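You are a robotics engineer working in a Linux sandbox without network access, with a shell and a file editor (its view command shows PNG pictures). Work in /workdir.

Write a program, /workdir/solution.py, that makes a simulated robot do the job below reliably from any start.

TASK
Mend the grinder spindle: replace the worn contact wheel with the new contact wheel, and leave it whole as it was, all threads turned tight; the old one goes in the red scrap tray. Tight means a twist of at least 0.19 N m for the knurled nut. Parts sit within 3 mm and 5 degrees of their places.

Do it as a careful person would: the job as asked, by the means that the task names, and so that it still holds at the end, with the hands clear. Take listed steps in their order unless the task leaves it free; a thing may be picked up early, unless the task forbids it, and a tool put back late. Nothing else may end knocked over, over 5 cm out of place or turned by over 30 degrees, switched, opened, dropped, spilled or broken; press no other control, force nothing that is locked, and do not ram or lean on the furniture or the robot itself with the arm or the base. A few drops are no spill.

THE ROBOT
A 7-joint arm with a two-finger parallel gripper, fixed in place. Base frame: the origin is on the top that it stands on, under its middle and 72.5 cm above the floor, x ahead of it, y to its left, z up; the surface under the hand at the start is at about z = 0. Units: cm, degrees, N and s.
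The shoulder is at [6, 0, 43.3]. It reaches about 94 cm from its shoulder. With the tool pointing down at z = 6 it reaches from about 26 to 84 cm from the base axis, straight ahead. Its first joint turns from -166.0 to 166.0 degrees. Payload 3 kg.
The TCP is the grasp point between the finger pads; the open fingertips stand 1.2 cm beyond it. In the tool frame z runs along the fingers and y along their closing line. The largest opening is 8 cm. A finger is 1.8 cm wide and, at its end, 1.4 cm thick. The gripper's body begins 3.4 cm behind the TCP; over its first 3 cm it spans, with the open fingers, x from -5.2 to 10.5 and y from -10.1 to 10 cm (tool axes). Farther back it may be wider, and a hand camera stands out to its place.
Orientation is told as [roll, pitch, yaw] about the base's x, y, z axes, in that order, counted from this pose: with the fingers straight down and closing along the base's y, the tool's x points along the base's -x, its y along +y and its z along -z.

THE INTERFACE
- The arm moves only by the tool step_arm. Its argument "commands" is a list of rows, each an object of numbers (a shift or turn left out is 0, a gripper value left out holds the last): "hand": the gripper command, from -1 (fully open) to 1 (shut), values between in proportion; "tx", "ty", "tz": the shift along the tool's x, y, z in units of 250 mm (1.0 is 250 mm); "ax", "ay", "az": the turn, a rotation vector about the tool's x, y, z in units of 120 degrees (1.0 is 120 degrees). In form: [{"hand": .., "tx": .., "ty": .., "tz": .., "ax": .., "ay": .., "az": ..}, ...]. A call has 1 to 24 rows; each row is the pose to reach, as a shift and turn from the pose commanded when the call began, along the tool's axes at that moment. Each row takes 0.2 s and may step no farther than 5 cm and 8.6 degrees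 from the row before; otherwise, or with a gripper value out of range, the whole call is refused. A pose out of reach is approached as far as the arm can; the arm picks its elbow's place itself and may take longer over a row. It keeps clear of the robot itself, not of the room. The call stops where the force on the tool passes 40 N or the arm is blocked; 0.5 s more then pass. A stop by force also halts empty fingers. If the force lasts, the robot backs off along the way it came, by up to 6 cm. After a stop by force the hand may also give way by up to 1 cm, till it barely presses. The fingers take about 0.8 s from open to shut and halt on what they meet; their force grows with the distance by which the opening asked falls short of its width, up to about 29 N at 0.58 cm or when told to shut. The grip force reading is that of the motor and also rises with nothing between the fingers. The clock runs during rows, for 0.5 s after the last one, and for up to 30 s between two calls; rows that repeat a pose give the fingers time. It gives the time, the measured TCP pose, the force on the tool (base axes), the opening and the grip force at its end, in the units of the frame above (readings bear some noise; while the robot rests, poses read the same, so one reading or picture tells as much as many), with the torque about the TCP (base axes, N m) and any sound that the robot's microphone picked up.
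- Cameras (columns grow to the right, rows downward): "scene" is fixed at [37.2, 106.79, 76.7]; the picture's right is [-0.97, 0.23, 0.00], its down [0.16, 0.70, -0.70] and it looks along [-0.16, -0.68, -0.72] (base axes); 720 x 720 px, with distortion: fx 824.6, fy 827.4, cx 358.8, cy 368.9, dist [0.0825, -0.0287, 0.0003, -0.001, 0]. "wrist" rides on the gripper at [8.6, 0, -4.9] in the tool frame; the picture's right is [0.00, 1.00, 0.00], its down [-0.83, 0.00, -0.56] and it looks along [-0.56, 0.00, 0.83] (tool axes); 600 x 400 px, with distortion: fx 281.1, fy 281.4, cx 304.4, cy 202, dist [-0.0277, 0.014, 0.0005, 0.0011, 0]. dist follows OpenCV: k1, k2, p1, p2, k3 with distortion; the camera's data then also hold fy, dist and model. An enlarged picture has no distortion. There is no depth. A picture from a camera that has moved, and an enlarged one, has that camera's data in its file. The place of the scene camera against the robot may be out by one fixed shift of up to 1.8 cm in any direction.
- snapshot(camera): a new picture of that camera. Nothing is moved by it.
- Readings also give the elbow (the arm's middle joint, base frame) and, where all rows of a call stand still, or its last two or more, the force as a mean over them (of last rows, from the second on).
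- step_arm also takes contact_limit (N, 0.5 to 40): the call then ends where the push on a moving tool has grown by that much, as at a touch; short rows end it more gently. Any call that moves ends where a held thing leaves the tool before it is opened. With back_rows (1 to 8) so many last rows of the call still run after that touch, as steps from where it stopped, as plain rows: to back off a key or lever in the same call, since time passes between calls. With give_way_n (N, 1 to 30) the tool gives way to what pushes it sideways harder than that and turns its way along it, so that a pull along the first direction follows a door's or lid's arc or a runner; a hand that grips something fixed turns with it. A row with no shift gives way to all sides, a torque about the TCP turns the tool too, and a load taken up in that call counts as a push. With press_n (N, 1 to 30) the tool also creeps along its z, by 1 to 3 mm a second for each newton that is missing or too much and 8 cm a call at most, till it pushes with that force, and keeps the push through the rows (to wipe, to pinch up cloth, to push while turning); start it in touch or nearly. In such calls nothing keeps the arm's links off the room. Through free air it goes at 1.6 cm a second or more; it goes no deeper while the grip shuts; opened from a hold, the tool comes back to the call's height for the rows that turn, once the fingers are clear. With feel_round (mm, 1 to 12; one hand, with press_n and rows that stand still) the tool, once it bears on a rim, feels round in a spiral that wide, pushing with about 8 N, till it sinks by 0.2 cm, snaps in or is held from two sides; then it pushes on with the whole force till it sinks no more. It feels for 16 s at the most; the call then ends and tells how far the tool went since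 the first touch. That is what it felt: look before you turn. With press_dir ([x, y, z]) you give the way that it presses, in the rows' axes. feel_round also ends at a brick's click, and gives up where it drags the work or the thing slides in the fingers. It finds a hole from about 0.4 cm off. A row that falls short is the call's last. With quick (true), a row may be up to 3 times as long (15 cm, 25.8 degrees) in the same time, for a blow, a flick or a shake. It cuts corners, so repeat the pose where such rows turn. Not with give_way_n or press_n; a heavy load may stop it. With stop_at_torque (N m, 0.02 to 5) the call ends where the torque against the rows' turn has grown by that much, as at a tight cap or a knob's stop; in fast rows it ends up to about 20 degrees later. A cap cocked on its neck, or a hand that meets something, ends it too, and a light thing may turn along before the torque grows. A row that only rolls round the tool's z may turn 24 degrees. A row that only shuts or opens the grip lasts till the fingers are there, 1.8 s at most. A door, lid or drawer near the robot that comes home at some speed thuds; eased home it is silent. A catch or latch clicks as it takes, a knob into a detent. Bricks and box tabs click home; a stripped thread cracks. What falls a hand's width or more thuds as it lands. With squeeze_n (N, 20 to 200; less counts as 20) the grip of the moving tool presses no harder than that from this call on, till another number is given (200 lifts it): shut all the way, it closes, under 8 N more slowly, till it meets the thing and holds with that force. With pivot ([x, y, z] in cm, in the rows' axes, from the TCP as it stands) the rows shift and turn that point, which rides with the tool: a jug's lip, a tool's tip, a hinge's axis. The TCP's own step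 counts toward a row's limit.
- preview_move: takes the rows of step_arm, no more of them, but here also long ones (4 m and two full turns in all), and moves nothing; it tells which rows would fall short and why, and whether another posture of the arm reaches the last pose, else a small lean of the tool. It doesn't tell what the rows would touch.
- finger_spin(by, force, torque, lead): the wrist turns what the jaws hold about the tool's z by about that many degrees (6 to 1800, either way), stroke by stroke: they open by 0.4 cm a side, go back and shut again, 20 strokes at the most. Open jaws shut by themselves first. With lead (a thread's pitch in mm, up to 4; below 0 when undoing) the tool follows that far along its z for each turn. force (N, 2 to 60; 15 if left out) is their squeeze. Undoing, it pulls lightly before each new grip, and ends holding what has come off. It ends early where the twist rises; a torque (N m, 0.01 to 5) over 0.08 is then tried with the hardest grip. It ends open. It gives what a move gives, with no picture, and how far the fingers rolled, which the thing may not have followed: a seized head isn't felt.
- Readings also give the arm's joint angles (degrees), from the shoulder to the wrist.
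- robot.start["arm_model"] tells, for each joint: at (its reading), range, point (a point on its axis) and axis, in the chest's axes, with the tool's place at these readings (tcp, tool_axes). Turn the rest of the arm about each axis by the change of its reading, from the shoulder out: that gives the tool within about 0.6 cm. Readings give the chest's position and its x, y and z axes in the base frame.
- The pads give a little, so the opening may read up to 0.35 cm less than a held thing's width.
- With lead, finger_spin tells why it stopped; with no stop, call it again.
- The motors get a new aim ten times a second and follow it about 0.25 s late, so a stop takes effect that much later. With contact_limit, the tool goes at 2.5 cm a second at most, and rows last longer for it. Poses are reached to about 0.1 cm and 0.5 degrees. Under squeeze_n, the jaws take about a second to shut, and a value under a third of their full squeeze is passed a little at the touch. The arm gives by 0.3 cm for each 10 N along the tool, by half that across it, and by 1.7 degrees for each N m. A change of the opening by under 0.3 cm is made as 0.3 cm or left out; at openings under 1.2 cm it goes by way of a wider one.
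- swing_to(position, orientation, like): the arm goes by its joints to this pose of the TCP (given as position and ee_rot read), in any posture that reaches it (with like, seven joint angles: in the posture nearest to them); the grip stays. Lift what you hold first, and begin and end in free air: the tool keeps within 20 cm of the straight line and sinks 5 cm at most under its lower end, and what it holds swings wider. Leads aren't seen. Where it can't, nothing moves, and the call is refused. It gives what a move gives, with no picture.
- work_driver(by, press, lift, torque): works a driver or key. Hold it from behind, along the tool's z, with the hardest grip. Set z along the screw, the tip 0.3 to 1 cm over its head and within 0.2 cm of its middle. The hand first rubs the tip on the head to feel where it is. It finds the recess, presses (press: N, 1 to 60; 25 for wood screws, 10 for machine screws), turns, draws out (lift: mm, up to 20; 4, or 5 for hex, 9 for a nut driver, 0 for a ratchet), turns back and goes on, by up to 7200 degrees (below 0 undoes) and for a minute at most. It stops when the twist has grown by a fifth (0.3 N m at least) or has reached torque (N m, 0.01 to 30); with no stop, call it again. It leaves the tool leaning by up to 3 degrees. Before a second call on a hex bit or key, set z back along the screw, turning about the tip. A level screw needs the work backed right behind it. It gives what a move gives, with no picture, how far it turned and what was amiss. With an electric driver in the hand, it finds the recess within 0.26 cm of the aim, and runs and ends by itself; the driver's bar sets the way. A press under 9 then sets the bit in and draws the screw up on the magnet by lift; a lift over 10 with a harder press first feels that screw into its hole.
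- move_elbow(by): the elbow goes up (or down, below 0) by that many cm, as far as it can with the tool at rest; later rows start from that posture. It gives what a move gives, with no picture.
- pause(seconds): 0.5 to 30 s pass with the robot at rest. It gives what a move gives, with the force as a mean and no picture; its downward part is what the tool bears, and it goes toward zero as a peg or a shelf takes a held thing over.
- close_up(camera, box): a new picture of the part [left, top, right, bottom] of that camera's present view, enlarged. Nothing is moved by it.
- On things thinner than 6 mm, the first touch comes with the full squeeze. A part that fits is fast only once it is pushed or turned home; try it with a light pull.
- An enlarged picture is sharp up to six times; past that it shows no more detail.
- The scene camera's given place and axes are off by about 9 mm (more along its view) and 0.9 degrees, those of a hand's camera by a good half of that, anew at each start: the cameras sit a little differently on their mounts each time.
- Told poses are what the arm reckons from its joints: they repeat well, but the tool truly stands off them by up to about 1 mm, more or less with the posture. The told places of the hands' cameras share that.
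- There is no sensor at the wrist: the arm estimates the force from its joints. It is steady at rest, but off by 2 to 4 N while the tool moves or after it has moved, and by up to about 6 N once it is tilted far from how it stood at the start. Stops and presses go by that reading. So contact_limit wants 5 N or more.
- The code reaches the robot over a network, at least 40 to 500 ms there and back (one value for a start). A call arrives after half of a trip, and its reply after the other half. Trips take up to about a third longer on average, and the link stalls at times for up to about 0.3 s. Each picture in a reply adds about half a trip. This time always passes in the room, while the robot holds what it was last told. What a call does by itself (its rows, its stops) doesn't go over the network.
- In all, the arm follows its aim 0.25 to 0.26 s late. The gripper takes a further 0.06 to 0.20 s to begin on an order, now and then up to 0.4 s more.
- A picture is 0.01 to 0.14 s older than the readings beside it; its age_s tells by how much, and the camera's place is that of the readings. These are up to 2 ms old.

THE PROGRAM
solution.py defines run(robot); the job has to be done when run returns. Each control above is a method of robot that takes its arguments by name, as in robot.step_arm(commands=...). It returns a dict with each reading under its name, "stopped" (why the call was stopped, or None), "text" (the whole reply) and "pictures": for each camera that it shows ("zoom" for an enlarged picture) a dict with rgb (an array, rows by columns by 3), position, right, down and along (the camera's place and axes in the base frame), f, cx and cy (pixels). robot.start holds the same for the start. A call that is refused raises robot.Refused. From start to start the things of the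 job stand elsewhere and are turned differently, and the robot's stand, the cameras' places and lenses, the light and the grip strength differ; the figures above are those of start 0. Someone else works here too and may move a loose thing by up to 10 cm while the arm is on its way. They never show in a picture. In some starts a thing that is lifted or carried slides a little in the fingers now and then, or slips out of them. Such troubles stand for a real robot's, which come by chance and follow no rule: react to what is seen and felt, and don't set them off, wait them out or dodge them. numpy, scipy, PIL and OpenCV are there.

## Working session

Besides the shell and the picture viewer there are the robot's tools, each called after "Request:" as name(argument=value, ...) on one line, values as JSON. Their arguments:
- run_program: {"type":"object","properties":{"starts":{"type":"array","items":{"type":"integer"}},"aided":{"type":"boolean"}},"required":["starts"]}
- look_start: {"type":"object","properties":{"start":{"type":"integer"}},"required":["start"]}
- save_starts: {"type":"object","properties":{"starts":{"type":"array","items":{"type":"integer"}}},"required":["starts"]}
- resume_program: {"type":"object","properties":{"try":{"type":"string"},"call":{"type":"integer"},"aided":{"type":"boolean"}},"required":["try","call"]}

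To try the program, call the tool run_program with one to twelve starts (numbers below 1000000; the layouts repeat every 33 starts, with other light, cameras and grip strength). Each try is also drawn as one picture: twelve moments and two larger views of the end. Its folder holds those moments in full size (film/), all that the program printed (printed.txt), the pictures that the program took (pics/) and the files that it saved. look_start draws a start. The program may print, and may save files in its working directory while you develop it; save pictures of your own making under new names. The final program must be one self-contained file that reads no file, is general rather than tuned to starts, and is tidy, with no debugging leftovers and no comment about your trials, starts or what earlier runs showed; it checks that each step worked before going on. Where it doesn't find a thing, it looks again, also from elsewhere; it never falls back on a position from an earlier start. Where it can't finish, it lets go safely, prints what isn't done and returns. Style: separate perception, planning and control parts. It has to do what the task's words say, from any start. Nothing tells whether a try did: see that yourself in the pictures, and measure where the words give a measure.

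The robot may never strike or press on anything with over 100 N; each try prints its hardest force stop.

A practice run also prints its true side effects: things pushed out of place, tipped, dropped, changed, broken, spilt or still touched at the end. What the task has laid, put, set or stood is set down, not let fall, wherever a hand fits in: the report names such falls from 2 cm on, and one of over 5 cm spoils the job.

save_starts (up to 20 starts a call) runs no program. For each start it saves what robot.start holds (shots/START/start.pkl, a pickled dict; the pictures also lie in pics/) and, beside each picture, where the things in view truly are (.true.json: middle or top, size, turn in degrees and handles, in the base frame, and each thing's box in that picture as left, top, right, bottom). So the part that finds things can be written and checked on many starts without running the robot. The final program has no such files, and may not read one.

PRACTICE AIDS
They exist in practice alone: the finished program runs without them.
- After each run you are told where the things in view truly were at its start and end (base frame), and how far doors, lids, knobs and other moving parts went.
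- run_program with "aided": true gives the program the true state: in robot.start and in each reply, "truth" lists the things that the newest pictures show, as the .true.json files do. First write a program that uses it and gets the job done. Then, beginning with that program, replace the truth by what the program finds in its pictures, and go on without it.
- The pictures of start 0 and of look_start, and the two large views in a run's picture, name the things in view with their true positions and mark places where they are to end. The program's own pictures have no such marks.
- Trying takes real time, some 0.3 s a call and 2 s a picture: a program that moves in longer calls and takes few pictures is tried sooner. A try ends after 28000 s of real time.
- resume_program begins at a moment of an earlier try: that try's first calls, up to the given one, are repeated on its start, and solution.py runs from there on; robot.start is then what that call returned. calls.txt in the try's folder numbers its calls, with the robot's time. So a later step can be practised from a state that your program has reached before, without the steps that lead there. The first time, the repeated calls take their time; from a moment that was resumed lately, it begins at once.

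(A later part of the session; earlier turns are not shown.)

```bash
cd /workdir; cat dev/p2_planning.py dev/p3_control.py
```

```text
# ======================================================================================
# Planning
# ======================================================================================

def box_points(low, high, step=1.4):
    """Points on the faces of a box."""
    ticks = [np.linspace(a, b, int(np.ceil((b - a) / step)) + 1) for a, b in zip(low, high)]
    points = np.stack(np.meshgrid(*ticks), axis=-1).reshape(-1, 3)
    return points[((points == low) | (points == high)).any(axis=1)]


HAND_BODY = np.vstack([
    box_points((-2.2, -10.3, -9.8), (2.2, 10.3, -3.4)), box_points((-5.3, -1.7, -8.3), (-2.2, 1.7, -4.4)),
    [(x, y, z) for x, z in ((9.5, -4.8), (11.0, -6.9), (7.6, -6.2), (6.0, -7.5), (4.0, -8.0)) for y in (-1.2, 0, 1.2)],
    box_points((-3.2, -9.0, -14.5), (3.2, 9.0, -10.2)),
    *(circle(np.interp(back, (9, 11, 16, 21, 28), (3.5, 5, 5.5, 7, 6)), -back, 28) for back in np.arange(9, 29, 1.5))])


def hand_points(opening):
    """Points on the outside of the fingers, the hand and the wrist, in tool axes."""
    return np.vstack([*finger_boxes(opening), HAND_BODY])


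def from_stand(xy):
    """The level offsets of places from the nearest point of the robot's plate."""
    return xy - np.clip(xy, *STAND_CORNERS)


def strain(tcp, axes):
    """For each set of tool axes: how ill it suits the arm, by stretching it or bending its wrist back."""
    stretch = np.linalg.norm(tcp - WRIST_LENGTH * axes[:, :, 2] - SHOULDER, axis=1)
    outward = axes[:, :2, 2] @ heading(bearing(tcp))
    return 0.2 * np.maximum(stretch - 68.0, 0) + 12.0 * np.maximum(outward - 0.15, 0)


def top_sides(shape, pose, expected=None):
    """The directions in which the shape's top may point.  Where both ends look alike there are two,
    unless the top is expected to point some way."""
    axis = tipping(pose).apply([0, 0, 1])
    sides = np.array([axis, -axis] if shape.reversible else [axis])
    return sides if expected is None else sides[[(sides @ expected).argmax()]]


def stands_upright(shape, pose, sides):
    return sides[:, 2].max() > 0.995 and extent(shape, pose)[1] < shape.height + 0.3


def righting(sides, yaw, lean):
    """For a part that is gripped with its top pointing so: the lean at which the hand then holds it
    most nearly upright, and by how many degrees it is still tipped."""
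    leans = np.array(sorted(range(-30, 46, 5), key=lambda other: abs(other - lean)), float)
    ups = np.array([tool_axes(yaw, other)[2] for other in leans]) @ (sides @ tool_axes(yaw, lean)).T
    tips = np.degrees(np.arccos(np.clip(ups.max(axis=1), -1.0, 1.0))).round(-1)
    return leans[tips.argmin()], tips.min()


class Bench:
    """What stands on the bench: the known things, and walls wherever something large and pale,
    such as the leaflet, hides it."""
    HALF = 70
    WALL_HEIGHT = 28.0
    ROUGH = ("base", "tray")    # square things, known only by the circle around them

    def __init__(self, spindle):
        self.spindle = spindle
        self.cells = grid(spindle, self.HALF, 1.0)
        self.bare = np.zeros(self.cells.shape[:2], bool)
        self.pale = np.zeros(self.cells.shape[:2], bool)
        self.low = np.linalg.norm(from_stand(self.cells), axis=2) < 2.0
        self.things = {}
        self.setbacks = []      # the poses of the hand at which the present step has failed
        self.note("base", spindle, SPINDLE_BASE)
        self.note_stack(STACK)

    def note_stack(self, parts):
        self.note("spindle", self.spindle, spindle_with(parts))

    def note(self, name, xy, shape):
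        self.things[name] = (np.array(xy, float), shape)
        self.low |= np.linalg.norm(self.cells - xy, axis=2) < shape.radius + 3.0

    def forget(self, name):
        self.things.pop(name, None)

    def shown(self, view, colour):
        pixels = view.project(np.dstack([self.cells, np.zeros(self.bare.shape)]))
        return view.sample(view.colour(colour) * view.open, pixels) > 0.5

    def add_view(self, view):
        self.bare |= self.shown(view, "bench")
        self.pale |= self.shown(view, "pale")

    def add_rough_view(self, view):
        self.bare |= self.distance_map(self.shown(view, "bench")) > 1.5

    def walls(self):
        unknown = ~(self.bare | self.low)
        patches = cv2.blur((self.pale & unknown).astype(np.float32), (7, 7)) > 0.6
        return unknown & (self.distance_map(~patches) < 10.0)

    def distance_map(self, free):
        free = cv2.medianBlur(free.astype(np.uint8), 3)
        return cv2.distanceTransform(free, cv2.DIST_L2, 5) - cv2.distanceTransform(1 - free, cv2.DIST_L2, 5)

    def at(self, image, xy):
        index = np.clip(np.round(xy - self.cells[0, 0]).astype(int), 0, 2 * self.HALF)
        return image[index[..., 1], index[..., 0]]

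    def columns(self, xy, ignore):
        """For each ring of the known things: how far outside it the places are, and its top."""
        yield np.linalg.norm(from_stand(xy), axis=-1), STAND_TOP
        for name, (middle, shape) in self.things.items():
            if name not in ignore:
                distance = np.linalg.norm(xy - middle, axis=-1)
                yield from ((distance - radius, top) for _, radius, _, top in shape.rings)

    def tops(self, xy, spare, ignore=()):
        """The height of the highest thing within `spare` of each place."""
        return np.max([top * (gap < spare) for gap, top in self.columns(xy, ignore)], axis=0)

    def clearance(self, points, ignore):
        """For each set of points (sets by points by 3): how near it comes to anything, from above."""
        xy, z = points[..., :2], points[..., 2]
        gaps = [np.maximum(self.at(self.distance_map(~self.walls()), xy) - 1.0, z - self.WALL_HEIGHT),
                np.linalg.norm(xy - SHOULDER[:2], axis=-1) - 9.0,
                *(np.maximum(gap, z - top) for gap, top in self.columns(xy, ignore))]
        return np.min(gaps, axis=0).min(axis=-1)

    def overhang(self, points):
        """For each set of points: how far it stands out over ground that has not been seen."""
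        return np.maximum(-self.at(self.distance_map(self.bare | self.low), points[..., :2]), 0.0).max(axis=-1)

    def failures(self, xy, yaws):
        """For each yaw: how often the hand has failed near that place, turned like that."""
        return sum(np.abs(yaws - pose[3]) < 35.0 for pose in self.setbacks if np.linalg.norm(pose[:2] - xy) < 2.0)

    def is_awkward(self, xy):
        """Whether the hand has failed near that place more than once."""
        return sum(np.linalg.norm(pose[:2] - xy) < 2.0 for pose in self.setbacks) > 1

    def yaws(self, tcp, lean, opening, ignore):
        """The yaws at which the hand can come straight down to that place, the best first."""
        turns = np.arange(-80, 121, 10)
        yaws = bearing(tcp) + turns
        axes = np.array([tool_axes(yaw, lean) for yaw in yaws])
        hands = tcp + hand_points(opening) @ axes.transpose(0, 2, 1)
        room = self.clearance(hands, ignore)
        cost = (0.02 * np.abs(turns) + np.maximum(2.8 - room, 0) ** 2 + strain(tcp, axes)
                + 0.06 * self.overhang(hands) + self.failures(tcp[:2], yaws))
        return [yaws[k] for k in np.argsort(cost) if room[k] > 0.3]

    def odd_grasps(self, part, pose, sides):
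        """Ways to take a part that lies anyhow, across a diameter or else by its faces, the best first.
        Each is the pose of the hand, and the part as a lump that is held with the lean that rights it."""
        shape, axis = part.shape, tipping(pose).apply([0, 0, 1])
        middle = pose[:3] + axis * max(shape.height / 2, shape.height - 0.7)
        floor = extent(shape, pose)[0]
        grasps = []
        for yaw in bearing(middle) + np.arange(-110, 200, 5):
            along = abs(axis[:2] @ heading(yaw + 90))
            skew = min(along, np.sqrt(max(1.0 - along ** 2, 0.0)))
            width = part.width if along < 0.5 else shape.height
            for lean in (-30, -15, 0, 15, 30, 45) if skew < 0.12 else ():
                axes = tool_axes(yaw, lean)
                if shape.radius > 3.0 and -axis @ axes[:, 2] < 0.64:
                    continue        # the gripper's body would meet the rim
                fingers = np.vstack(finger_boxes(width + 1.2)) @ axes.T
                ground = np.maximum(self.tops(middle[:2] + fingers[:, :2], 0.1, [part.name, *self.ROUGH]), floor)
                tcp = np.r_[middle[:2], max(middle[2], (ground - fingers[:, 2]).max() + 0.12)]
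                if tcp[2] - middle[2] < 1.15:
                    grasps.append((np.r_[tcp, yaw, lean], width, skew, tcp + fingers, tcp + HAND_BODY @ axes.T))
        if not grasps:
            return
        hands, widths, skews, fingers, bodies = map(np.array, zip(*grasps))
        room = np.minimum(self.clearance(bodies, [part.name]), 2.0 * bodies[..., 2].min(axis=1))
        leans, tips = np.array([righting(sides, *hand[3:]) for hand in hands]).T
        finger_room = self.clearance(fingers - [0, 0, 0.1], [part.name])
        cost = (0.05 * tips + 8.0 * skews + 0.01 * np.abs(hands[:, 3] - bearing(middle)) + 0.01 * np.abs(hands[:, 4])
                + np.maximum(2.0 - room, 0) ** 2 + 2.0 * np.maximum(0.8 - finger_room, 0)
                + strain(middle, np.array([tool_axes(*hand[3:]) for hand in hands]))
                + 0.06 * self.overhang(bodies) + 2.0 * self.failures(middle[:2], hands[:, 3]))
        for k in np.argsort(cost):
            if room[k] > 0.5:
                reach = np.linalg.norm(posed(outline(shape, 0.0), pose) - hands[k, :3], axis=1).max()
                lump = Shape(((0.0, reach, 0.0, 2 * reach),))
                yield hands[k], replace(part, shape=lump, width=widths[k], grip=reach, lean=leans[k], slack=1.2)

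    def lifting_place(self, xy, radius):
        """The nearest place from which a part can be lifted off the bench, past the wheel and the robot's plate."""
        for offset, spare in ((xy - self.spindle, NEW_WHEEL.shape.radius + 0.5), (from_stand(xy), 1.5)):
            distance = np.linalg.norm(offset)
            away = offset / distance if distance > 0.1 else heading(bearing(xy))
            xy = xy + away * max(radius + spare - distance, 0.0)
        return xy

    def parking_places(self, part, shunned):
        """Bare places near the spindle where the part can be left and fetched again, the best first."""
        places = self.cells[::2, ::2].reshape(-1, 2)
        for xy in shunned:
            places = places[np.linalg.norm(places - xy, axis=1) > 5.0]
        distance = np.linalg.norm(places - self.spindle, axis=1)
        reach = np.linalg.norm(places - SHOULDER[:2], axis=1)
        gap = np.min([gap for gap, _ in self.columns(places, [part.name])], axis=0) - part.shape.radius
        bare = self.at(self.distance_map(self.bare), places) - part.shape.radius
        pinch = np.maximum([5.0 - gap, 3.5 - bare, (36.0 - reach) / 2, (reach - 64.0) / 2], 0.0)
        cost = distance + 5.0 * pinch.sum(axis=0)
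        usable = np.flatnonzero((pinch.max(axis=0) < 2.0) & (distance < PARKING_RANGE))
        best = usable[np.argsort(cost[usable])[:150]]
        places, cost = places[best], cost[best]
        if not len(places):
            return places
        hands = np.array([[*xy, part.grip] + hand_points(part.opening) @ tool_axes(bearing(xy), part.lean).T
                          for xy in places])
        cramped = np.maximum(2.5 - self.clearance(hands, [part.name]), 0.0)
        exposed = np.maximum(20.0 - self.at(self.distance_map(~self.walls()), places), 0.0)
        return places[np.argsort(cost + 4.0 * cramped ** 2 + 0.2 * self.overhang(hands) + 0.5 * exposed)]

    def low_way(self, begin, end, part):
        """Poses along the straight way between two, with the held part no higher than it has to be:
        the less far it can fall, the better."""
        change = np.abs(np.subtract(end, begin))
        length = np.hypot(*change[:2])
        way = np.linspace(begin, end, int(max(length / 0.4, change[3:].max() / 3.0)) + 2)
        hand = hand_points(part.width)
        underside = np.vstack([circle(r, -part.grip, 40) for r in np.linspace(0.1, part.shape.radius, 7)])
        for pose in way:
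            points = np.vstack([underside, hand @ tool_axes(*pose[3:]).T])
            tops = np.maximum(self.tops(pose[:2] + points[:, :2], 0.8), LITTLE_THINGS_TOP)
            pose[2] = (tops - points[:, 2]).max() + HEADROOM
        heights = np.minimum(np.maximum.accumulate(way[:, 2]), np.maximum.accumulate(way[::-1, 2])[::-1])
        steps = np.arange(len(way)) * max(length / len(way), 0.2)
        way[:, 2] = (heights - 3.0 * np.abs(steps[:, None] - steps)).max(axis=1)
        return way


def unfolded(pose):
    """The pose, moved out from the robot where the elbow would have to fold too far.  Only poses
    above the spindle's top are moved: lower down the wrist is far enough from the shoulder."""
    wrist = pose[:3] - WRIST_LENGTH * tool_axes(*pose[3:])[:, 2] - SHOULDER
    least = WRIST_OFFSET + np.sqrt(max(WRIST_NEAREST ** 2 - wrist[2] ** 2, 0.0))
    lacking = min(least - np.hypot(*wrist[:2]), 3.0 * (pose[2] - SKIM_HEIGHT))
    return pose + np.r_[heading(bearing(pose)) * max(lacking, 0.0), 0, 0, 0]


def upright_leg(begin, end):
    """The poses of a way straight up or down, with those at which `unfolded` bends it."""
    low, high = sorted((begin[2], end[2]))
    bends = [z for z in (SKIM_HEIGHT, TRAVEL_HEIGHT, 28.0) if low + 0.1 < z < high - 0.1]
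    return np.array([[*end[:2], z, *end[3:]] for z in (*sorted(bends, reverse=end[2] < begin[2]), end[2])])


# ======================================================================================
# Control
# ======================================================================================

class Arm:
    """Moves the tool through poses: x, y, z, yaw and lean.  The yaw is not wrapped, so that the
    wrist is always wound back the way it came."""
    ROWS_PER_CALL = 20

    def __init__(self, robot):
        self.robot = robot
        self.reading = robot.start
        self.gripped = None         # the opening at which the fingers shut on something
        self.anchor()

    @property
    def position(self):
        return np.array(self.reading["position"], float)

    @property
    def axes(self):
        return Rotation.from_euler("xyz", self.reading["ee_rot"], degrees=True).as_matrix() @ TOOL_DOWN

    @property
    def opening(self):
        return self.reading["gripper_width"]

    @property
    def holding(self):
        return self.gripped is not None and self.gripped > 0.5 and abs(self.opening - self.gripped) < 0.3

    @property
    def twisted(self):
        joints = self.reading["joint angles"]
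        return abs(joints[2]) > 45.0 or abs(joints[4]) > 90.0

    @property
    def pose(self):
        return np.array([*self.aim, self.yaw, self.lean])

    def told(self, words):
        return words in self.reading["text"]

    def anchor(self):
        """Take the measured pose for the commanded one."""
        self.aim, self.aim_axes = self.position, self.axes
        x, y, z = self.aim_axes.T
        wound = bearing(self.aim) - self.reading["joint angles"][6]
        self.yaw = wound + (np.degrees(np.arctan2(-y[0], y[1])) - wound + 180.0) % 360.0 - 180.0
        self.lean = float(np.degrees(np.arctan2(x[2], -z[2])))

    def rows(self, way):
        rows, last = [], np.zeros(3)
        for *point, yaw, lean in way:
            shift = self.aim_axes.T @ (point - self.aim)
            turn = Rotation.from_matrix(self.aim_axes.T @ tool_axes(yaw, lean)).as_rotvec(degrees=True)
            if np.linalg.norm(turn - last) > 180.0:
                turn *= 1.0 - 360.0 / np.linalg.norm(turn)
            last = turn
            rows.append(dict(zip(("tx", "ty", "tz", "ax", "ay", "az"), map(float, (*shift / 25.0, *turn / 120.0)))))
        return rows

    def follow(self, way, step=3.5, turn=7.5, touch=None):
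        """Move through poses, by `step` cm and `turn` degrees a row at most.  With `touch` (N) the move
        ends at a push that strong.  Tells whether it went all the way."""
        way = np.vstack([self.pose, way])
        shifts, turns = np.hsplit(np.diff(way, axis=0), [3])
        efforts = np.maximum(np.linalg.norm(shifts, axis=1) / step, np.linalg.norm(turns, axis=1) / turn)
        progress = np.r_[0.0, np.cumsum(efforts + 1e-6)]
        count = int(np.ceil(progress[-1]))
        shares = np.ones(count) if touch or count == 1 else np.r_[0.5, np.ones(count - 1), 0.5, 0.2]
        marks = progress[-1] * np.cumsum(shares) / shares.sum()
        poses = np.array([np.interp(marks, progress, column) for column in way.T]).T
        guard = {"contact_limit": touch} if touch else {}
        for rows in np.array_split(poses, -(-len(poses) // self.ROWS_PER_CALL)):
            self.reading = self.robot.step_arm(commands=self.rows(rows), **guard)
            if self.told("left the tool"):
                self.gripped = 0.0
            line = rows[-1, :3] - self.aim
            if self.told("row's line") and line.any():
                self.aim = self.aim + line * (line @ (self.position - self.aim)) / (line @ line)
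                return False
            short = self.told("out of reach") or np.linalg.norm(self.position - rows[-1, :3]) > 1.5
            if self.reading["stopped"] or short:
                self.anchor()
                return False
            self.aim, (self.yaw, self.lean) = rows[-1, :3], rows[-1, 3:]
            self.aim_axes = tool_axes(self.yaw, self.lean)
        return True

    def move(self, point, **how):
        """A straight move that keeps the tool's turn."""
        return self.follow([*point, self.yaw, self.lean], **how)

    def complete(self, way, **how):
        """A move that has to go all the way, and must not lose what is held."""
        held = self.holding
        arrived = self.follow(way, **how)
        if held and not self.holding:
            raise Setback("it slipped out of the fingers")
        if not arrived:
            raise Setback(f"the arm did not get there ({self.reading['stopped'] or 'out of reach'})")

    def go(self, point, **how):
        self.complete([*point, self.yaw, self.lean], **how)

    def rise(self, height, **how):
        if self.aim[2] < height - 0.1:
            self.go([*self.aim[:2], height], **how)

    def settle(self, pose):
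        """Go to a pose in free air, and take out what the arm is off by."""
        pose = np.asarray(pose, float)
        for _ in range(3):
            if not np.allclose(self.pose, pose, atol=0.005):
                self.complete(pose, step=1.5)
            turned = Rotation.from_matrix(self.axes.T @ tool_axes(*pose[3:])).magnitude()
            if np.linalg.norm(self.position - pose[:3]) < 0.06 and turned < np.radians(0.4):
                return
            self.anchor()
        self.complete(pose, step=1.5)

    def way_over(self, pose):
        """The legs of the way up to travelling height, across, and down to a pose."""
        pose = np.asarray(pose, float)
        if np.linalg.norm(self.aim[:2] - pose[:2]) < 1.5 and np.abs(self.pose[3:] - pose[3:]).sum() < 4.0:
            return [unfolded(pose)[None]]
        top = np.linspace(self.pose, pose, 5)
        top[:, 2] = max(TRAVEL_HEIGHT, self.aim[2], pose[2])
        return [np.array([unfolded(p) for p in leg]) for leg in (upright_leg(self.pose, top[0]), top[1:],
                                                                 upright_leg(top[-1], pose))]

    def travel(self, pose):
        """Take the empty hand to a pose."""
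        legs = self.way_over(pose)
        for leg in legs:
            if not np.allclose(leg[-1], self.pose, atol=0.1):
                self.complete(leg)
        self.settle(legs[-1][-1])

    def get_clear(self, height):
        """Take the empty hand up to that height, and out of any backward lean."""
        if self.aim[2] < height - 0.1:
            leg = upright_leg(self.pose, np.r_[self.aim[:2], height, self.pose[3:]])
            leg[leg[:, 2] > SKIM_HEIGHT, 4] = max(self.lean, 0.0)
            self.complete([unfolded(pose) for pose in leg])

    def reaches(self, pose):
        rows = self.rows(np.vstack(self.way_over(pose)))
        return self.robot.preview_move(commands=rows)["text"].startswith("every row")

    def untwist(self):
        """From high above the bench, go by the joints into the arm's plain posture."""
        point, yaw = [*map(float, self.aim[:2]), SWING_HEIGHT], bearing(self.aim)
        self.move(point)
        with suppress(self.robot.Refused):
            self.reading = self.robot.swing_to(position=point, orientation=[0.0, 30.0, yaw], like=[yaw, *PLAIN_POSTURE])
        self.anchor()

    def open(self, opening):
        if self.gripped is not None or abs(self.opening - opening) > 0.3:
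            self.reading = self.robot.step_arm(commands=[{"hand": 1.0 - opening / 4.0}])
        self.gripped = None

    def close(self):
        self.reading = self.robot.step_arm(commands=[{"hand": 1.0}])
        self.gripped = self.opening

    def feel_down(self, force):
        """Press straight down, and feel round for the way where the held part bears on a rim."""
        self.reading = self.robot.step_arm(commands=[{}, {}], press_n=force, feel_round=4.0,
                                           press_dir=[float(v) for v in -self.aim_axes[2]])
        if self.told("left the tool"):
            self.gripped = 0.0
        self.anchor()

    def spin(self, degrees, torque=None):
        """Turn what is between the fingers along the nut's thread."""
        limit = {"torque": torque} if torque else {}
        self.reading = self.robot.finger_spin(by=degrees, lead=float(np.sign(degrees) * THREAD_PITCH_MM), **limit)
        self.gripped = self.opening if self.reading["grip_force"] > 3.0 else None
        self.anchor()
```

```bash
cd /workdir; cat dev/p4_job.py
```

```text
# ======================================================================================
# The job
# ======================================================================================

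ATTEMPTS = 8


class Job:
    def __init__(self, robot):
        self.arm = Arm(robot)
        self.eyes = Eyes(robot, self.arm)
        self.fitted = list(STACK)       # the parts that are on the spindle
        self.places = {}                # where each loose thing was last seen
        self.in_hand = None             # the part that was last gripped, and how
        self.spindle = self.bench = None
        self.steps = [*((self.remove, part) for part in (CAP, NUT, SLEEVE, FLANGE)), (self.scrap, WORN_WHEEL),
                      *((self.install, part) for part in (NEW_WHEEL, FLANGE, SLEEVE, NUT, CAP))]

    # ---- finding things ----

    def look_out(self, xy):
        """The hand camera's wide view from high above a place."""
        reach = np.clip(np.linalg.norm(xy - SHOULDER[:2]), 38.0, 56.0)
        self.arm.get_clear(LOOKOUT_HEIGHT)
        begin = bearing(self.arm.aim)
        for yaw in np.linspace(begin, bearing(xy), int(abs(bearing(xy) - begin) / 50) + 2)[1:]:
            self.arm.follow([*SHOULDER[:2] + reach * heading(yaw), LOOKOUT_HEIGHT, yaw, 30.0])
        view = self.eyes.wide()
        if self.bench:
            self.bench.add_view(view)
        return view

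    def find_spindle(self):
        shape = spindle_with(STACK)
        for turn in (None, 0, 35, -35):
            scene = self.eyes.scene()
            guess, score = search(scene, shape, SHOULDER[:2], 70)
            if score < 0.3 or turn is not None:
                guess = SHOULDER[:2] + 45.0 * heading(turn or 0)
            self.eyes.bench = None
            view = self.look_out(guess)
            xy, score = search(view, shape, guess, 30)
            if score > 0.35:
                return xy, view, scene
        raise Trouble("the spindle is nowhere to be seen")

    def survey(self):
        """Find the spindle, learn the hand camera's mount from views of it, and map the bench."""
        self.arm.open(8.0)
        xy, overview, scene = self.find_spindle()
        shape, yaw = spindle_with(STACK), bearing(xy)
        wide, views, poses = [overview], [], []
        for turn, lean, height in ((0, 45, 19.0), (130, 0, 18.5), (-60, 0, 18.5), (0, 0, 18.5)):
            self.arm.travel([*xy, height, yaw + turn, lean])
            view = self.eyes.close([*xy, 0.0], shape, spare=0.5)
            pose, quality = fit_shape([view], shape, [*search(view, shape, xy, 3)[0], 0, 0, 0], UPRIGHT, reach=0.5)
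            wide.append(self.eyes.wide())
            if quality > 0.3:
                views.append(view)
                poses.append(pose)
        if len(views) < 3:
            raise Setback("the spindle could not be measured")
        mount, foot, agreement = calibrate(views, shape, poses)
        if agreement < 0.35:
            raise Setback("the views of the spindle do not agree")
        self.eyes.mount, self.eyes.margin, self.spindle = mount, 0.1, foot[:2]
        self.bench = Bench(self.spindle)
        for view in wide:
            view.set_mount(mount)
            self.bench.add_view(view)
        seen, score = search(scene, shape, self.spindle, 9)
        if score > 0.3:
            scene.origin[:2] += self.spindle - seen
            self.bench.add_rough_view(scene)
        self.remember(NEW_WHEEL.name, next(self.seek(NEW_WHEEL, 0.6, wide))[:2], NEW_WHEEL.shape)
        self.seek_tray(wide)

    def remember(self, name, xy, shape):
        self.places[name] = xy
        self.bench.note(name, xy, shape)
        return xy

    def looks(self, around, views=()):
        """The views given, then one from above a place, then more from all around it.  The hand stays
        near the spindle, where there is sure to be room for it."""
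        yield from views
        for aside, turn in ((0, 0), (16, 90), (16, -90), (16, 0), (16, 180)):
            offset = around + aside * heading(bearing(around) + turn) - self.spindle
            yield self.look_out(self.spindle + offset * 22.0 / max(np.linalg.norm(offset), 22.0))

    def seek(self, part, least, views=()):
        """The places (x, y, z) where a part seems to lie, for as long as more are asked for."""
        around = self.places.get(part.name, self.spindle)
        places = grid(around, 40, 0.5).reshape(-1, 2)
        feet = np.c_[places, self.bench.tops(places, 0.0, [part.name, *Bench.ROUGH])]
        untried = np.ones(len(feet), bool)
        for view in self.looks(around, views):
            scores = sightings(view, part.shape, feet)
            for _ in range(3):
                likely = untried & (scores > least)
                if likely.any():
                    foot = feet[likely][(scores - 0.01 * np.linalg.norm(places - around, axis=1))[likely].argmax()]
                    yield foot
                    untried &= np.linalg.norm(places - foot[:2], axis=1) > 2.5
        raise Trouble(f"the {part.name} is nowhere to be seen")

    def seek_tray(self, views=()):
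        around = self.places.get("tray", self.spindle)
        for view in self.looks(around, views):
            xy = find_tray(view, around, 45)
            if xy is not None:
                return self.remember("tray", xy, TRAY)
        raise Trouble("the tray is nowhere to be seen")

    def look_round(self, part, foot):
        """Close views of a place from up to three sides."""
        above = np.r_[foot[:2], TRAVEL_HEIGHT]
        yaws = sorted(self.bench.yaws(above, 0.0, 8.0, ["spindle"]))
        higher = [outline(Shape((ring,)), 0.1) + [*self.spindle, 0.0]
                  for ring in spindle_with(self.fitted).rings if ring[2] > foot[2] + 1.0]
        views = []
        for yaw in sorted({yaws[0], yaws[len(yaws) // 2], yaws[-1]}) if yaws else ():
            if self.arm.reaches([*above, yaw, 0.0]):
                self.arm.travel([*above, yaw, 0.0])
                views.append(self.eyes.close(foot, part.shape, spare=3.0, cover=higher))
        return views

    def locate(self, part):
        """The pose of a loose part, wherever and however it lies."""
        self.arm.open(8.0)
        for foot in self.seek(part, 0.25):
            views = self.look_round(part, foot)
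            pose, quality = fit_loose(views, part.shape, foot + [0, 0, part.shape.height / 2]) if views else (None, 0.0)
            if quality > 0.65:
                self.places[part.name] = pose[:2]
                return pose

    def measure(self, part, xy):
        """The exact place of a part that stands on the bench near there."""
        view = self.eyes.close([*xy, 0.0], part.shape, spare=1.5)
        xy, score = search(view, part.shape, xy, 2.5)
        pose, quality = fit_shape([view], part.shape, [*xy, 0, 0, 0], UPRIGHT * [[1], [1], [0.02]])
        if score < 0.4 or quality < 0.5:
            raise Setback("it does not stand where it was")
        return pose[:2]

    def height_on_spindle(self, part):
        """The height of the part's foot on the spindle, or None where it is not at or near its seat."""
        self.arm.travel([*self.spindle, TRAVEL_HEIGHT, self.spindle_yaw(part), part.lean])
        shape = part.shape + Shape(SHAFT.raised(-part.seat).rings)
        view = self.eyes.close([*self.spindle, part.seat], part.shape, spare=1.2)
        fits = [fit_shape([view], shape, [*self.spindle, part.seat + rise, 0, 0], UPRIGHT * [[0.05], [0.05], [1]])
                for rise in (0.0, 0.5, 1.0, -0.5)]
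        pose, quality = max(fits, key=lambda fit: fit[1])
        colour = colour_scores(view, part.shape.own_marks, pose[None, :3])[0]
        if quality < 0.4 or colour < 0.4 or np.linalg.norm(pose[:2] - self.spindle) > 0.3:
            return None
        return pose[2]

    def held_pose(self, part):
        """Where the held part's foot is from the TCP, and by how many degrees it has rocked.  Where that
        cannot be made out, it is taken to hang edge down."""
        if part.shape.edges:
            view = self.eyes.close(self.arm.position - [0, 0, part.grip], part.shape)
            pose, quality = fit_held(view, part, self.arm.position, self.arm.yaw)
            if quality > 0.4:
                return pose[:3] - self.arm.position, float(np.degrees(pose[3:] @ heading(self.arm.yaw + 90)))
        return np.array([0.0, 0.0, -LOWEST_HEIGHT]), 90.0

    def is_bare(self, xy, radius):
        """With a part in hand above a place: whether nothing is seen to lie there."""
        view = self.eyes.wide(self.in_hand)
        self.bench.add_view(view)
        rings = [circle(r, 0.0, 24) for r in np.linspace(0.5, radius, 6)]
        pixels = view.project(np.vstack(rings) + [*xy, 0.0])[None]
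        seen = view.sample(view.open, pixels) > 0.99
        return (view.sample(view.colour("bench"), pixels)[seen] < 0.3).sum() <= 3

    # ---- handling ----

    def yaw_for(self, part, tcp, ignore=()):
        """The best yaw at which the hand has room for the part there and reaches it, or None."""
        yaws = self.bench.yaws(np.array(tcp), part.lean, part.opening, [part.name, *ignore])
        return next((yaw for yaw in yaws[:12] if self.arm.reaches([*tcp, yaw, part.lean])), None)

    def choose_yaw(self, part, tcp, ignore=()):
        yaw = self.yaw_for(part, tcp, ignore)
        if yaw is None:
            raise Setback("the hand finds no room for it")
        return yaw

    def spindle_yaw(self, part):
        return self.choose_yaw(part, [*self.spindle, part.seat + part.grip], ["spindle"])

    def set_fitted(self, part, fitted):
        self.fitted = [other for other in self.fitted if other is not part] + [part] * fitted
        self.bench.note_stack(self.fitted)

    def carry(self, part, xy, yaw):
        """Take the held part to just above a place."""
        way = self.bench.low_way(self.arm.pose, [*xy, 0.0, yaw, part.lean], part)
        self.arm.rise(way[0, 2], step=1.0)
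        self.arm.complete(way, step=1.2, turn=5.0)
        self.arm.settle(way[-1])

    def grasp(self, part, foot):
        """Lower the open fingers around a part, and shut them."""
        arm = self.arm
        arm.open(part.opening)
        heights = np.minimum(min(arm.aim[2], SKIM_HEIGHT), (SKIM_HEIGHT, foot[2] + part.shape.height + 2.0))
        arm.complete([[*foot[:2], z, arm.yaw, arm.lean] for z in heights], step=2.0)
        arm.go([*foot[:2], foot[2] + part.grip], step=0.4, touch=8.0)
        arm.close()
        if abs(arm.opening - part.width + 0.1) > 0.35:
            arm.open(part.opening)
            raise Setback("the fingers missed it")
        self.in_hand = part

    def grasp_loose(self, part, foot):
        """Grasp a part that is not on the spindle, and draw it out from under what overhangs it."""
        self.grasp(part, foot)
        self.bench.forget(part.name)
        clear = self.bench.lifting_place(foot[:2], part.shape.radius)
        if self.arm.aim[2] < NEW_WHEEL.seat + 1.0 and np.linalg.norm(clear - foot[:2]) > 0.1:
            self.arm.rise(self.arm.aim[2] + 0.6, step=0.3)
            self.arm.go([*clear, self.arm.aim[2]], step=1.0)

    def let_go(self, part):
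        self.arm.open(part.opening)
        self.arm.rise(min(self.arm.aim[2] + 2.0, SKIM_HEIGHT), step=1.0)
        self.arm.get_clear(TRAVEL_HEIGHT)

    def undo_nut(self, height):
        """Spin the nut off its thread; it stays in the fingers."""
        arm = self.arm
        self.grasp(NUT, [*self.spindle, height - 0.15])
        for _ in range(6):
            arm.spin(-1440)
            if arm.holding and (arm.told("come off") or self.nut_lifts()):
                arm.close()
                arm.rise(arm.aim[2] + 0.5, step=0.25, touch=18.0)
                arm.complete([*arm.aim, min(arm.yaw, bearing(arm.aim) + 150.0), 0.0])
                return
            arm.open(NUT.opening)
            arm.settle([*self.spindle, min(arm.aim[2], THREAD_START + NUT.grip), arm.yaw, 0.0])
        raise Setback("it does not come off")

    def nut_lifts(self):
        """Try the held nut with a light pull."""
        self.arm.close()
        return self.arm.move(self.arm.aim + [0, 0, 0.8], step=0.15, touch=10.0) and self.arm.holding

    def take_off(self, part):
        height = self.height_on_spindle(part)
        if height is None:
            raise Setback("it is not on the spindle")
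        if part is NUT and height < THREAD_START + 0.2:
            self.undo_nut(height)
        else:
            self.grasp(part, [*self.spindle, height if abs(height - part.seat) > 0.25 else part.seat])
        self.set_fitted(part, False)
        self.lift_off(part)

    def lift_off(self, part):
        self.arm.rise(STUD_TOP + part.grip + HEADROOM, step=0.5, touch=18.0)

    def pick_up(self, part):
        """Take a part that stands on the bench."""
        self.arm.open(8.0)
        for _ in range(4):
            guess = self.places[part.name]
            yaw = self.choose_yaw(part, [*guess, part.grip])
            self.arm.travel([*guess, part.grip + part.shape.radius + 3.0, yaw, part.lean])
            xy = self.remember(part.name, self.measure(part, guess), part.shape)
            if np.linalg.norm(xy - guess) < 1.5:
                self.arm.settle([*xy, self.arm.aim[2], yaw, part.lean])
                return self.grasp_loose(part, np.r_[xy, 0.0])
        raise Setback("its place could not be measured")

    def fetch(self, part):
        if part in self.fitted:
            self.take_off(part)
        else:
            self.pick_up(part)

    def set_down(self, part, floor):
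        """Lower the held part onto what is below it and let go.  Gives the place of its foot, or None
        where something is in the way."""
        arm = self.arm
        offset, rock = self.held_pose(part)
        level = floor - offset[2]
        sag = part.shape.radius * abs(np.sin(np.radians(rock)))
        arm.go([*arm.aim[:2], min(arm.aim[2], level + sag + (3.5 if floor else 1.0))], step=2.0)
        arm.move([*arm.aim[:2], max(level - 0.15, floor + LOWEST_HEIGHT)], step=0.25, touch=6.0)
        if arm.holding and arm.position[2] > level + sag + 0.6:
            return None
        xy = arm.position[:2] + offset[:2]
        self.let_go(part)
        return xy

    def park(self, part):
        """Leave the held part on a bare place of the bench."""
        held, shunned = self.in_hand, [pose[:2] for pose in self.bench.setbacks]
        for _ in range(12):
            places = self.bench.parking_places(part, shunned)
            if not len(places):
                break
            yaw = self.yaw_for(held, [*places[0], held.grip])
            if yaw is not None and (held is part or self.yaw_for(part, [*places[0], part.grip]) is not None):
                self.carry(held, places[0], yaw)
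                xy = self.set_down(held, 0.0) if self.is_bare(places[0], part.shape.radius + 2.5) else None
                if xy is not None:
                    return self.remember(part.name, xy, part.shape)
            shunned.append(places[0])
        raise Trouble(f"there is no room on the bench for the {part.name}")

    def lay_in_tray(self, part):
        """Lay the held wheel in the middle of the tray."""
        xy = self.places["tray"]
        for _ in range(5):
            self.carry(part, xy, self.choose_yaw(part, [*xy, TRAY_FLOOR + part.grip], ["tray"]))
            seen = find_tray(self.eyes.wide(part), xy, 15, least=8.0)
            if seen is None:
                raise Setback("the tray is not where it was")
            moved, xy = np.linalg.norm(seen - xy), self.remember("tray", seen, TRAY)
            if moved < 1.2 and self.set_down(part, TRAY_FLOOR) is not None:
                return
        raise Setback("it could not be laid in the tray")

    def put_on(self, part):
        """Slide the held part down the spindle, as far as it goes."""
        arm = self.arm
        self.carry(part, self.spindle, self.spindle_yaw(part))
        offset, rock = self.held_pose(part)
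        if abs(rock) > 4.0:
            raise Setback("it does not sit level in the fingers")
        over = self.spindle - offset[:2]
        arm.settle([*over, STUD_TOP + 0.6 - offset[2], arm.yaw, arm.lean])
        rest = THREAD_START if part is NUT else part.seat
        arm.move([*over, rest + 0.6 - offset[2]], step=0.35, touch=9.0)
        if arm.position[2] + offset[2] < rest + 0.8:
            arm.move([*over, rest - 0.25 - offset[2]], step=0.15, touch=7.0)
        if arm.holding and arm.position[2] + offset[2] > rest + 0.2:
            arm.feel_down(9.0)
            offset = self.held_pose(part)[0] if arm.holding else offset
        if not arm.holding:
            raise Setback("it slipped out of the fingers")
        if arm.position[2] + offset[2] > rest + 0.3:
            raise Setback("it did not go down the spindle")
        self.set_fitted(part, True)

    def press_cap(self):
        """Push the held cap till it snaps home."""
        arm = self.arm
        for _ in range(3):
            if arm.told("snap") or not arm.move(arm.aim - [0, 0, 0.3], step=0.1, touch=22.0):
                return

    def tighten_nut(self):
        """Spin the held nut home.  Tells whether it got tight."""
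        for _ in range(5):
            self.arm.spin(1080, NUT_TORQUE)
            if self.arm.told("torque asked"):
                self.arm.spin(30, NUT_TORQUE_SNUG)
                return True
        return False

    # ---- after a setback ----

    def retrieve(self, part, top=None):
        """Find a loose part, and see to it that it stands upright where the hand has room for it.
        `top` is the way that its top points, where that is known and cannot be seen."""
        self.bench.forget(part.name)
        for _ in range(5):
            self.straighten()
            pose = self.locate(part)
            sides = top_sides(part.shape, pose, top)
            if (stands_upright(part.shape, pose, sides) and not self.bench.is_awkward(pose[:2])
                    and self.yaw_for(part, [*pose[:2], part.grip]) is not None):
                return self.remember(part.name, pose[:2], part.shape)
            grasps = islice(self.bench.odd_grasps(part, pose, sides), 40)
            hand, lump = next((grasp for grasp in grasps if self.arm.reaches(grasp[0])), (None, None))
            if hand is None:
                raise Trouble(f"the {part.name} lies where the hand cannot take it")
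            self.arm.travel([*hand[:2], TRAVEL_HEIGHT, *hand[3:]])
            self.grasp_loose(lump, hand[:3] - [0, 0, lump.grip])
            self.park(part)
            if top is not None:
                top = tool_axes(self.arm.yaw, lump.lean) @ tool_axes(*hand[3:]).T @ sides[0]
        raise Setback("it does not stand upright")

    def turn_over(self, part):
        """Take a part off the spindle again, and leave it on the bench the other way up."""
        self.let_go(part)
        self.remove(part)
        self.retrieve(part, top=np.array([0.0, 0.0, -1.0]))

    def recover(self, part):
        """Get the hand free, and the part onto the spindle or to a good place on the bench."""
        arm = self.arm
        at_spindle = np.linalg.norm(arm.position[:2] - self.spindle) < 5.0
        if arm.holding and part not in self.fitted:
            if at_spindle:
                self.lift_off(self.in_hand)
            self.park(part)
        else:
            if arm.gripped is not None:
                self.places[part.name] = arm.position[:2]
            self.let_go(part)
            if at_spindle or part in self.fitted:
                self.set_fitted(part, self.height_on_spindle(part) is not None)
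        if part not in self.fitted:
            self.retrieve(part)

    # ---- the steps ----

    def remove(self, part):
        if part in self.fitted:
            self.take_off(part)
            self.park(part)

    def scrap(self, part):
        self.seek_tray()
        self.fetch(part)
        self.lay_in_tray(part)
        self.places[part.name] = self.places["tray"]
        view = self.eyes.wide()
        tray = find_tray(view, self.places["tray"], 15)
        xy, score = search(view, part.shape, self.places["tray"], 10, TRAY_FLOOR)
        if tray is None or score < 0.5 or np.linalg.norm(xy - tray) > 3.5:
            raise Setback("it does not lie in the tray")

    def install(self, part):
        self.fetch(part)
        self.put_on(part)
        if part is NUT and not self.tighten_nut():
            self.turn_over(part)
            raise Setback("it did not take its thread that way up")
        if part is CAP:
            self.press_cap()
        self.let_go(part)
        height = self.height_on_spindle(part)
        if height is None or abs(height - part.seat) > 0.25:
            raise Setback("it is not seated")

    def straighten(self):
        """Undo what much turning has done to the arm's posture."""
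        if self.arm.twisted:
            self.look_out(SHOULDER[:2] + 60.0 * heading(bearing(self.spindle)))
            self.arm.untwist()

    def attempt(self, step, part):
        """Do a step; after a setback, find the part again and start the step anew."""
        self.bench.setbacks = []
        for number in range(ATTEMPTS):
            try:
                if number:
                    self.recover(part)
                self.straighten()
                return step(part)
            except Setback as setback:
                print(f"{part.name}: {setback}")
                self.bench.setbacks.append(self.arm.pose)
        raise Trouble(f"the {part.name} could not be handled")

    def mend(self):
        for _ in range(3):
            try:
                self.survey()
                break
            except Setback as setback:
                print(f"survey: {setback}")
        else:
            raise Trouble("the bench could not be surveyed")
        while self.steps:
            self.attempt(*self.steps[0])
            self.steps.pop(0)
        self.arm.get_clear(25.0)

    def withdraw(self):
        """Lower what is in the fingers till it bears on something, let go and get clear."""
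        arm = self.arm
        arm.anchor()
        if arm.holding:
            arm.move([*arm.aim[:2], LOWEST_HEIGHT], step=0.4, touch=6.0)
        arm.open(min(arm.opening + 2.0, 8.0))
        arm.move([*arm.aim[:2], max(arm.aim[2], 25.0)], step=1.5)


def run(robot):
    job = Job(robot)
    try:
        job.mend()
    except (Trouble, robot.Refused) as trouble:
        undone = ", ".join(f"{step.__name__} the {part.name}" for step, part in job.steps)
        print(f"Stopped: {trouble}. Not done: {undone or 'moving the hand clear'}.")
        with suppress(robot.Refused):
            job.withdraw()
```

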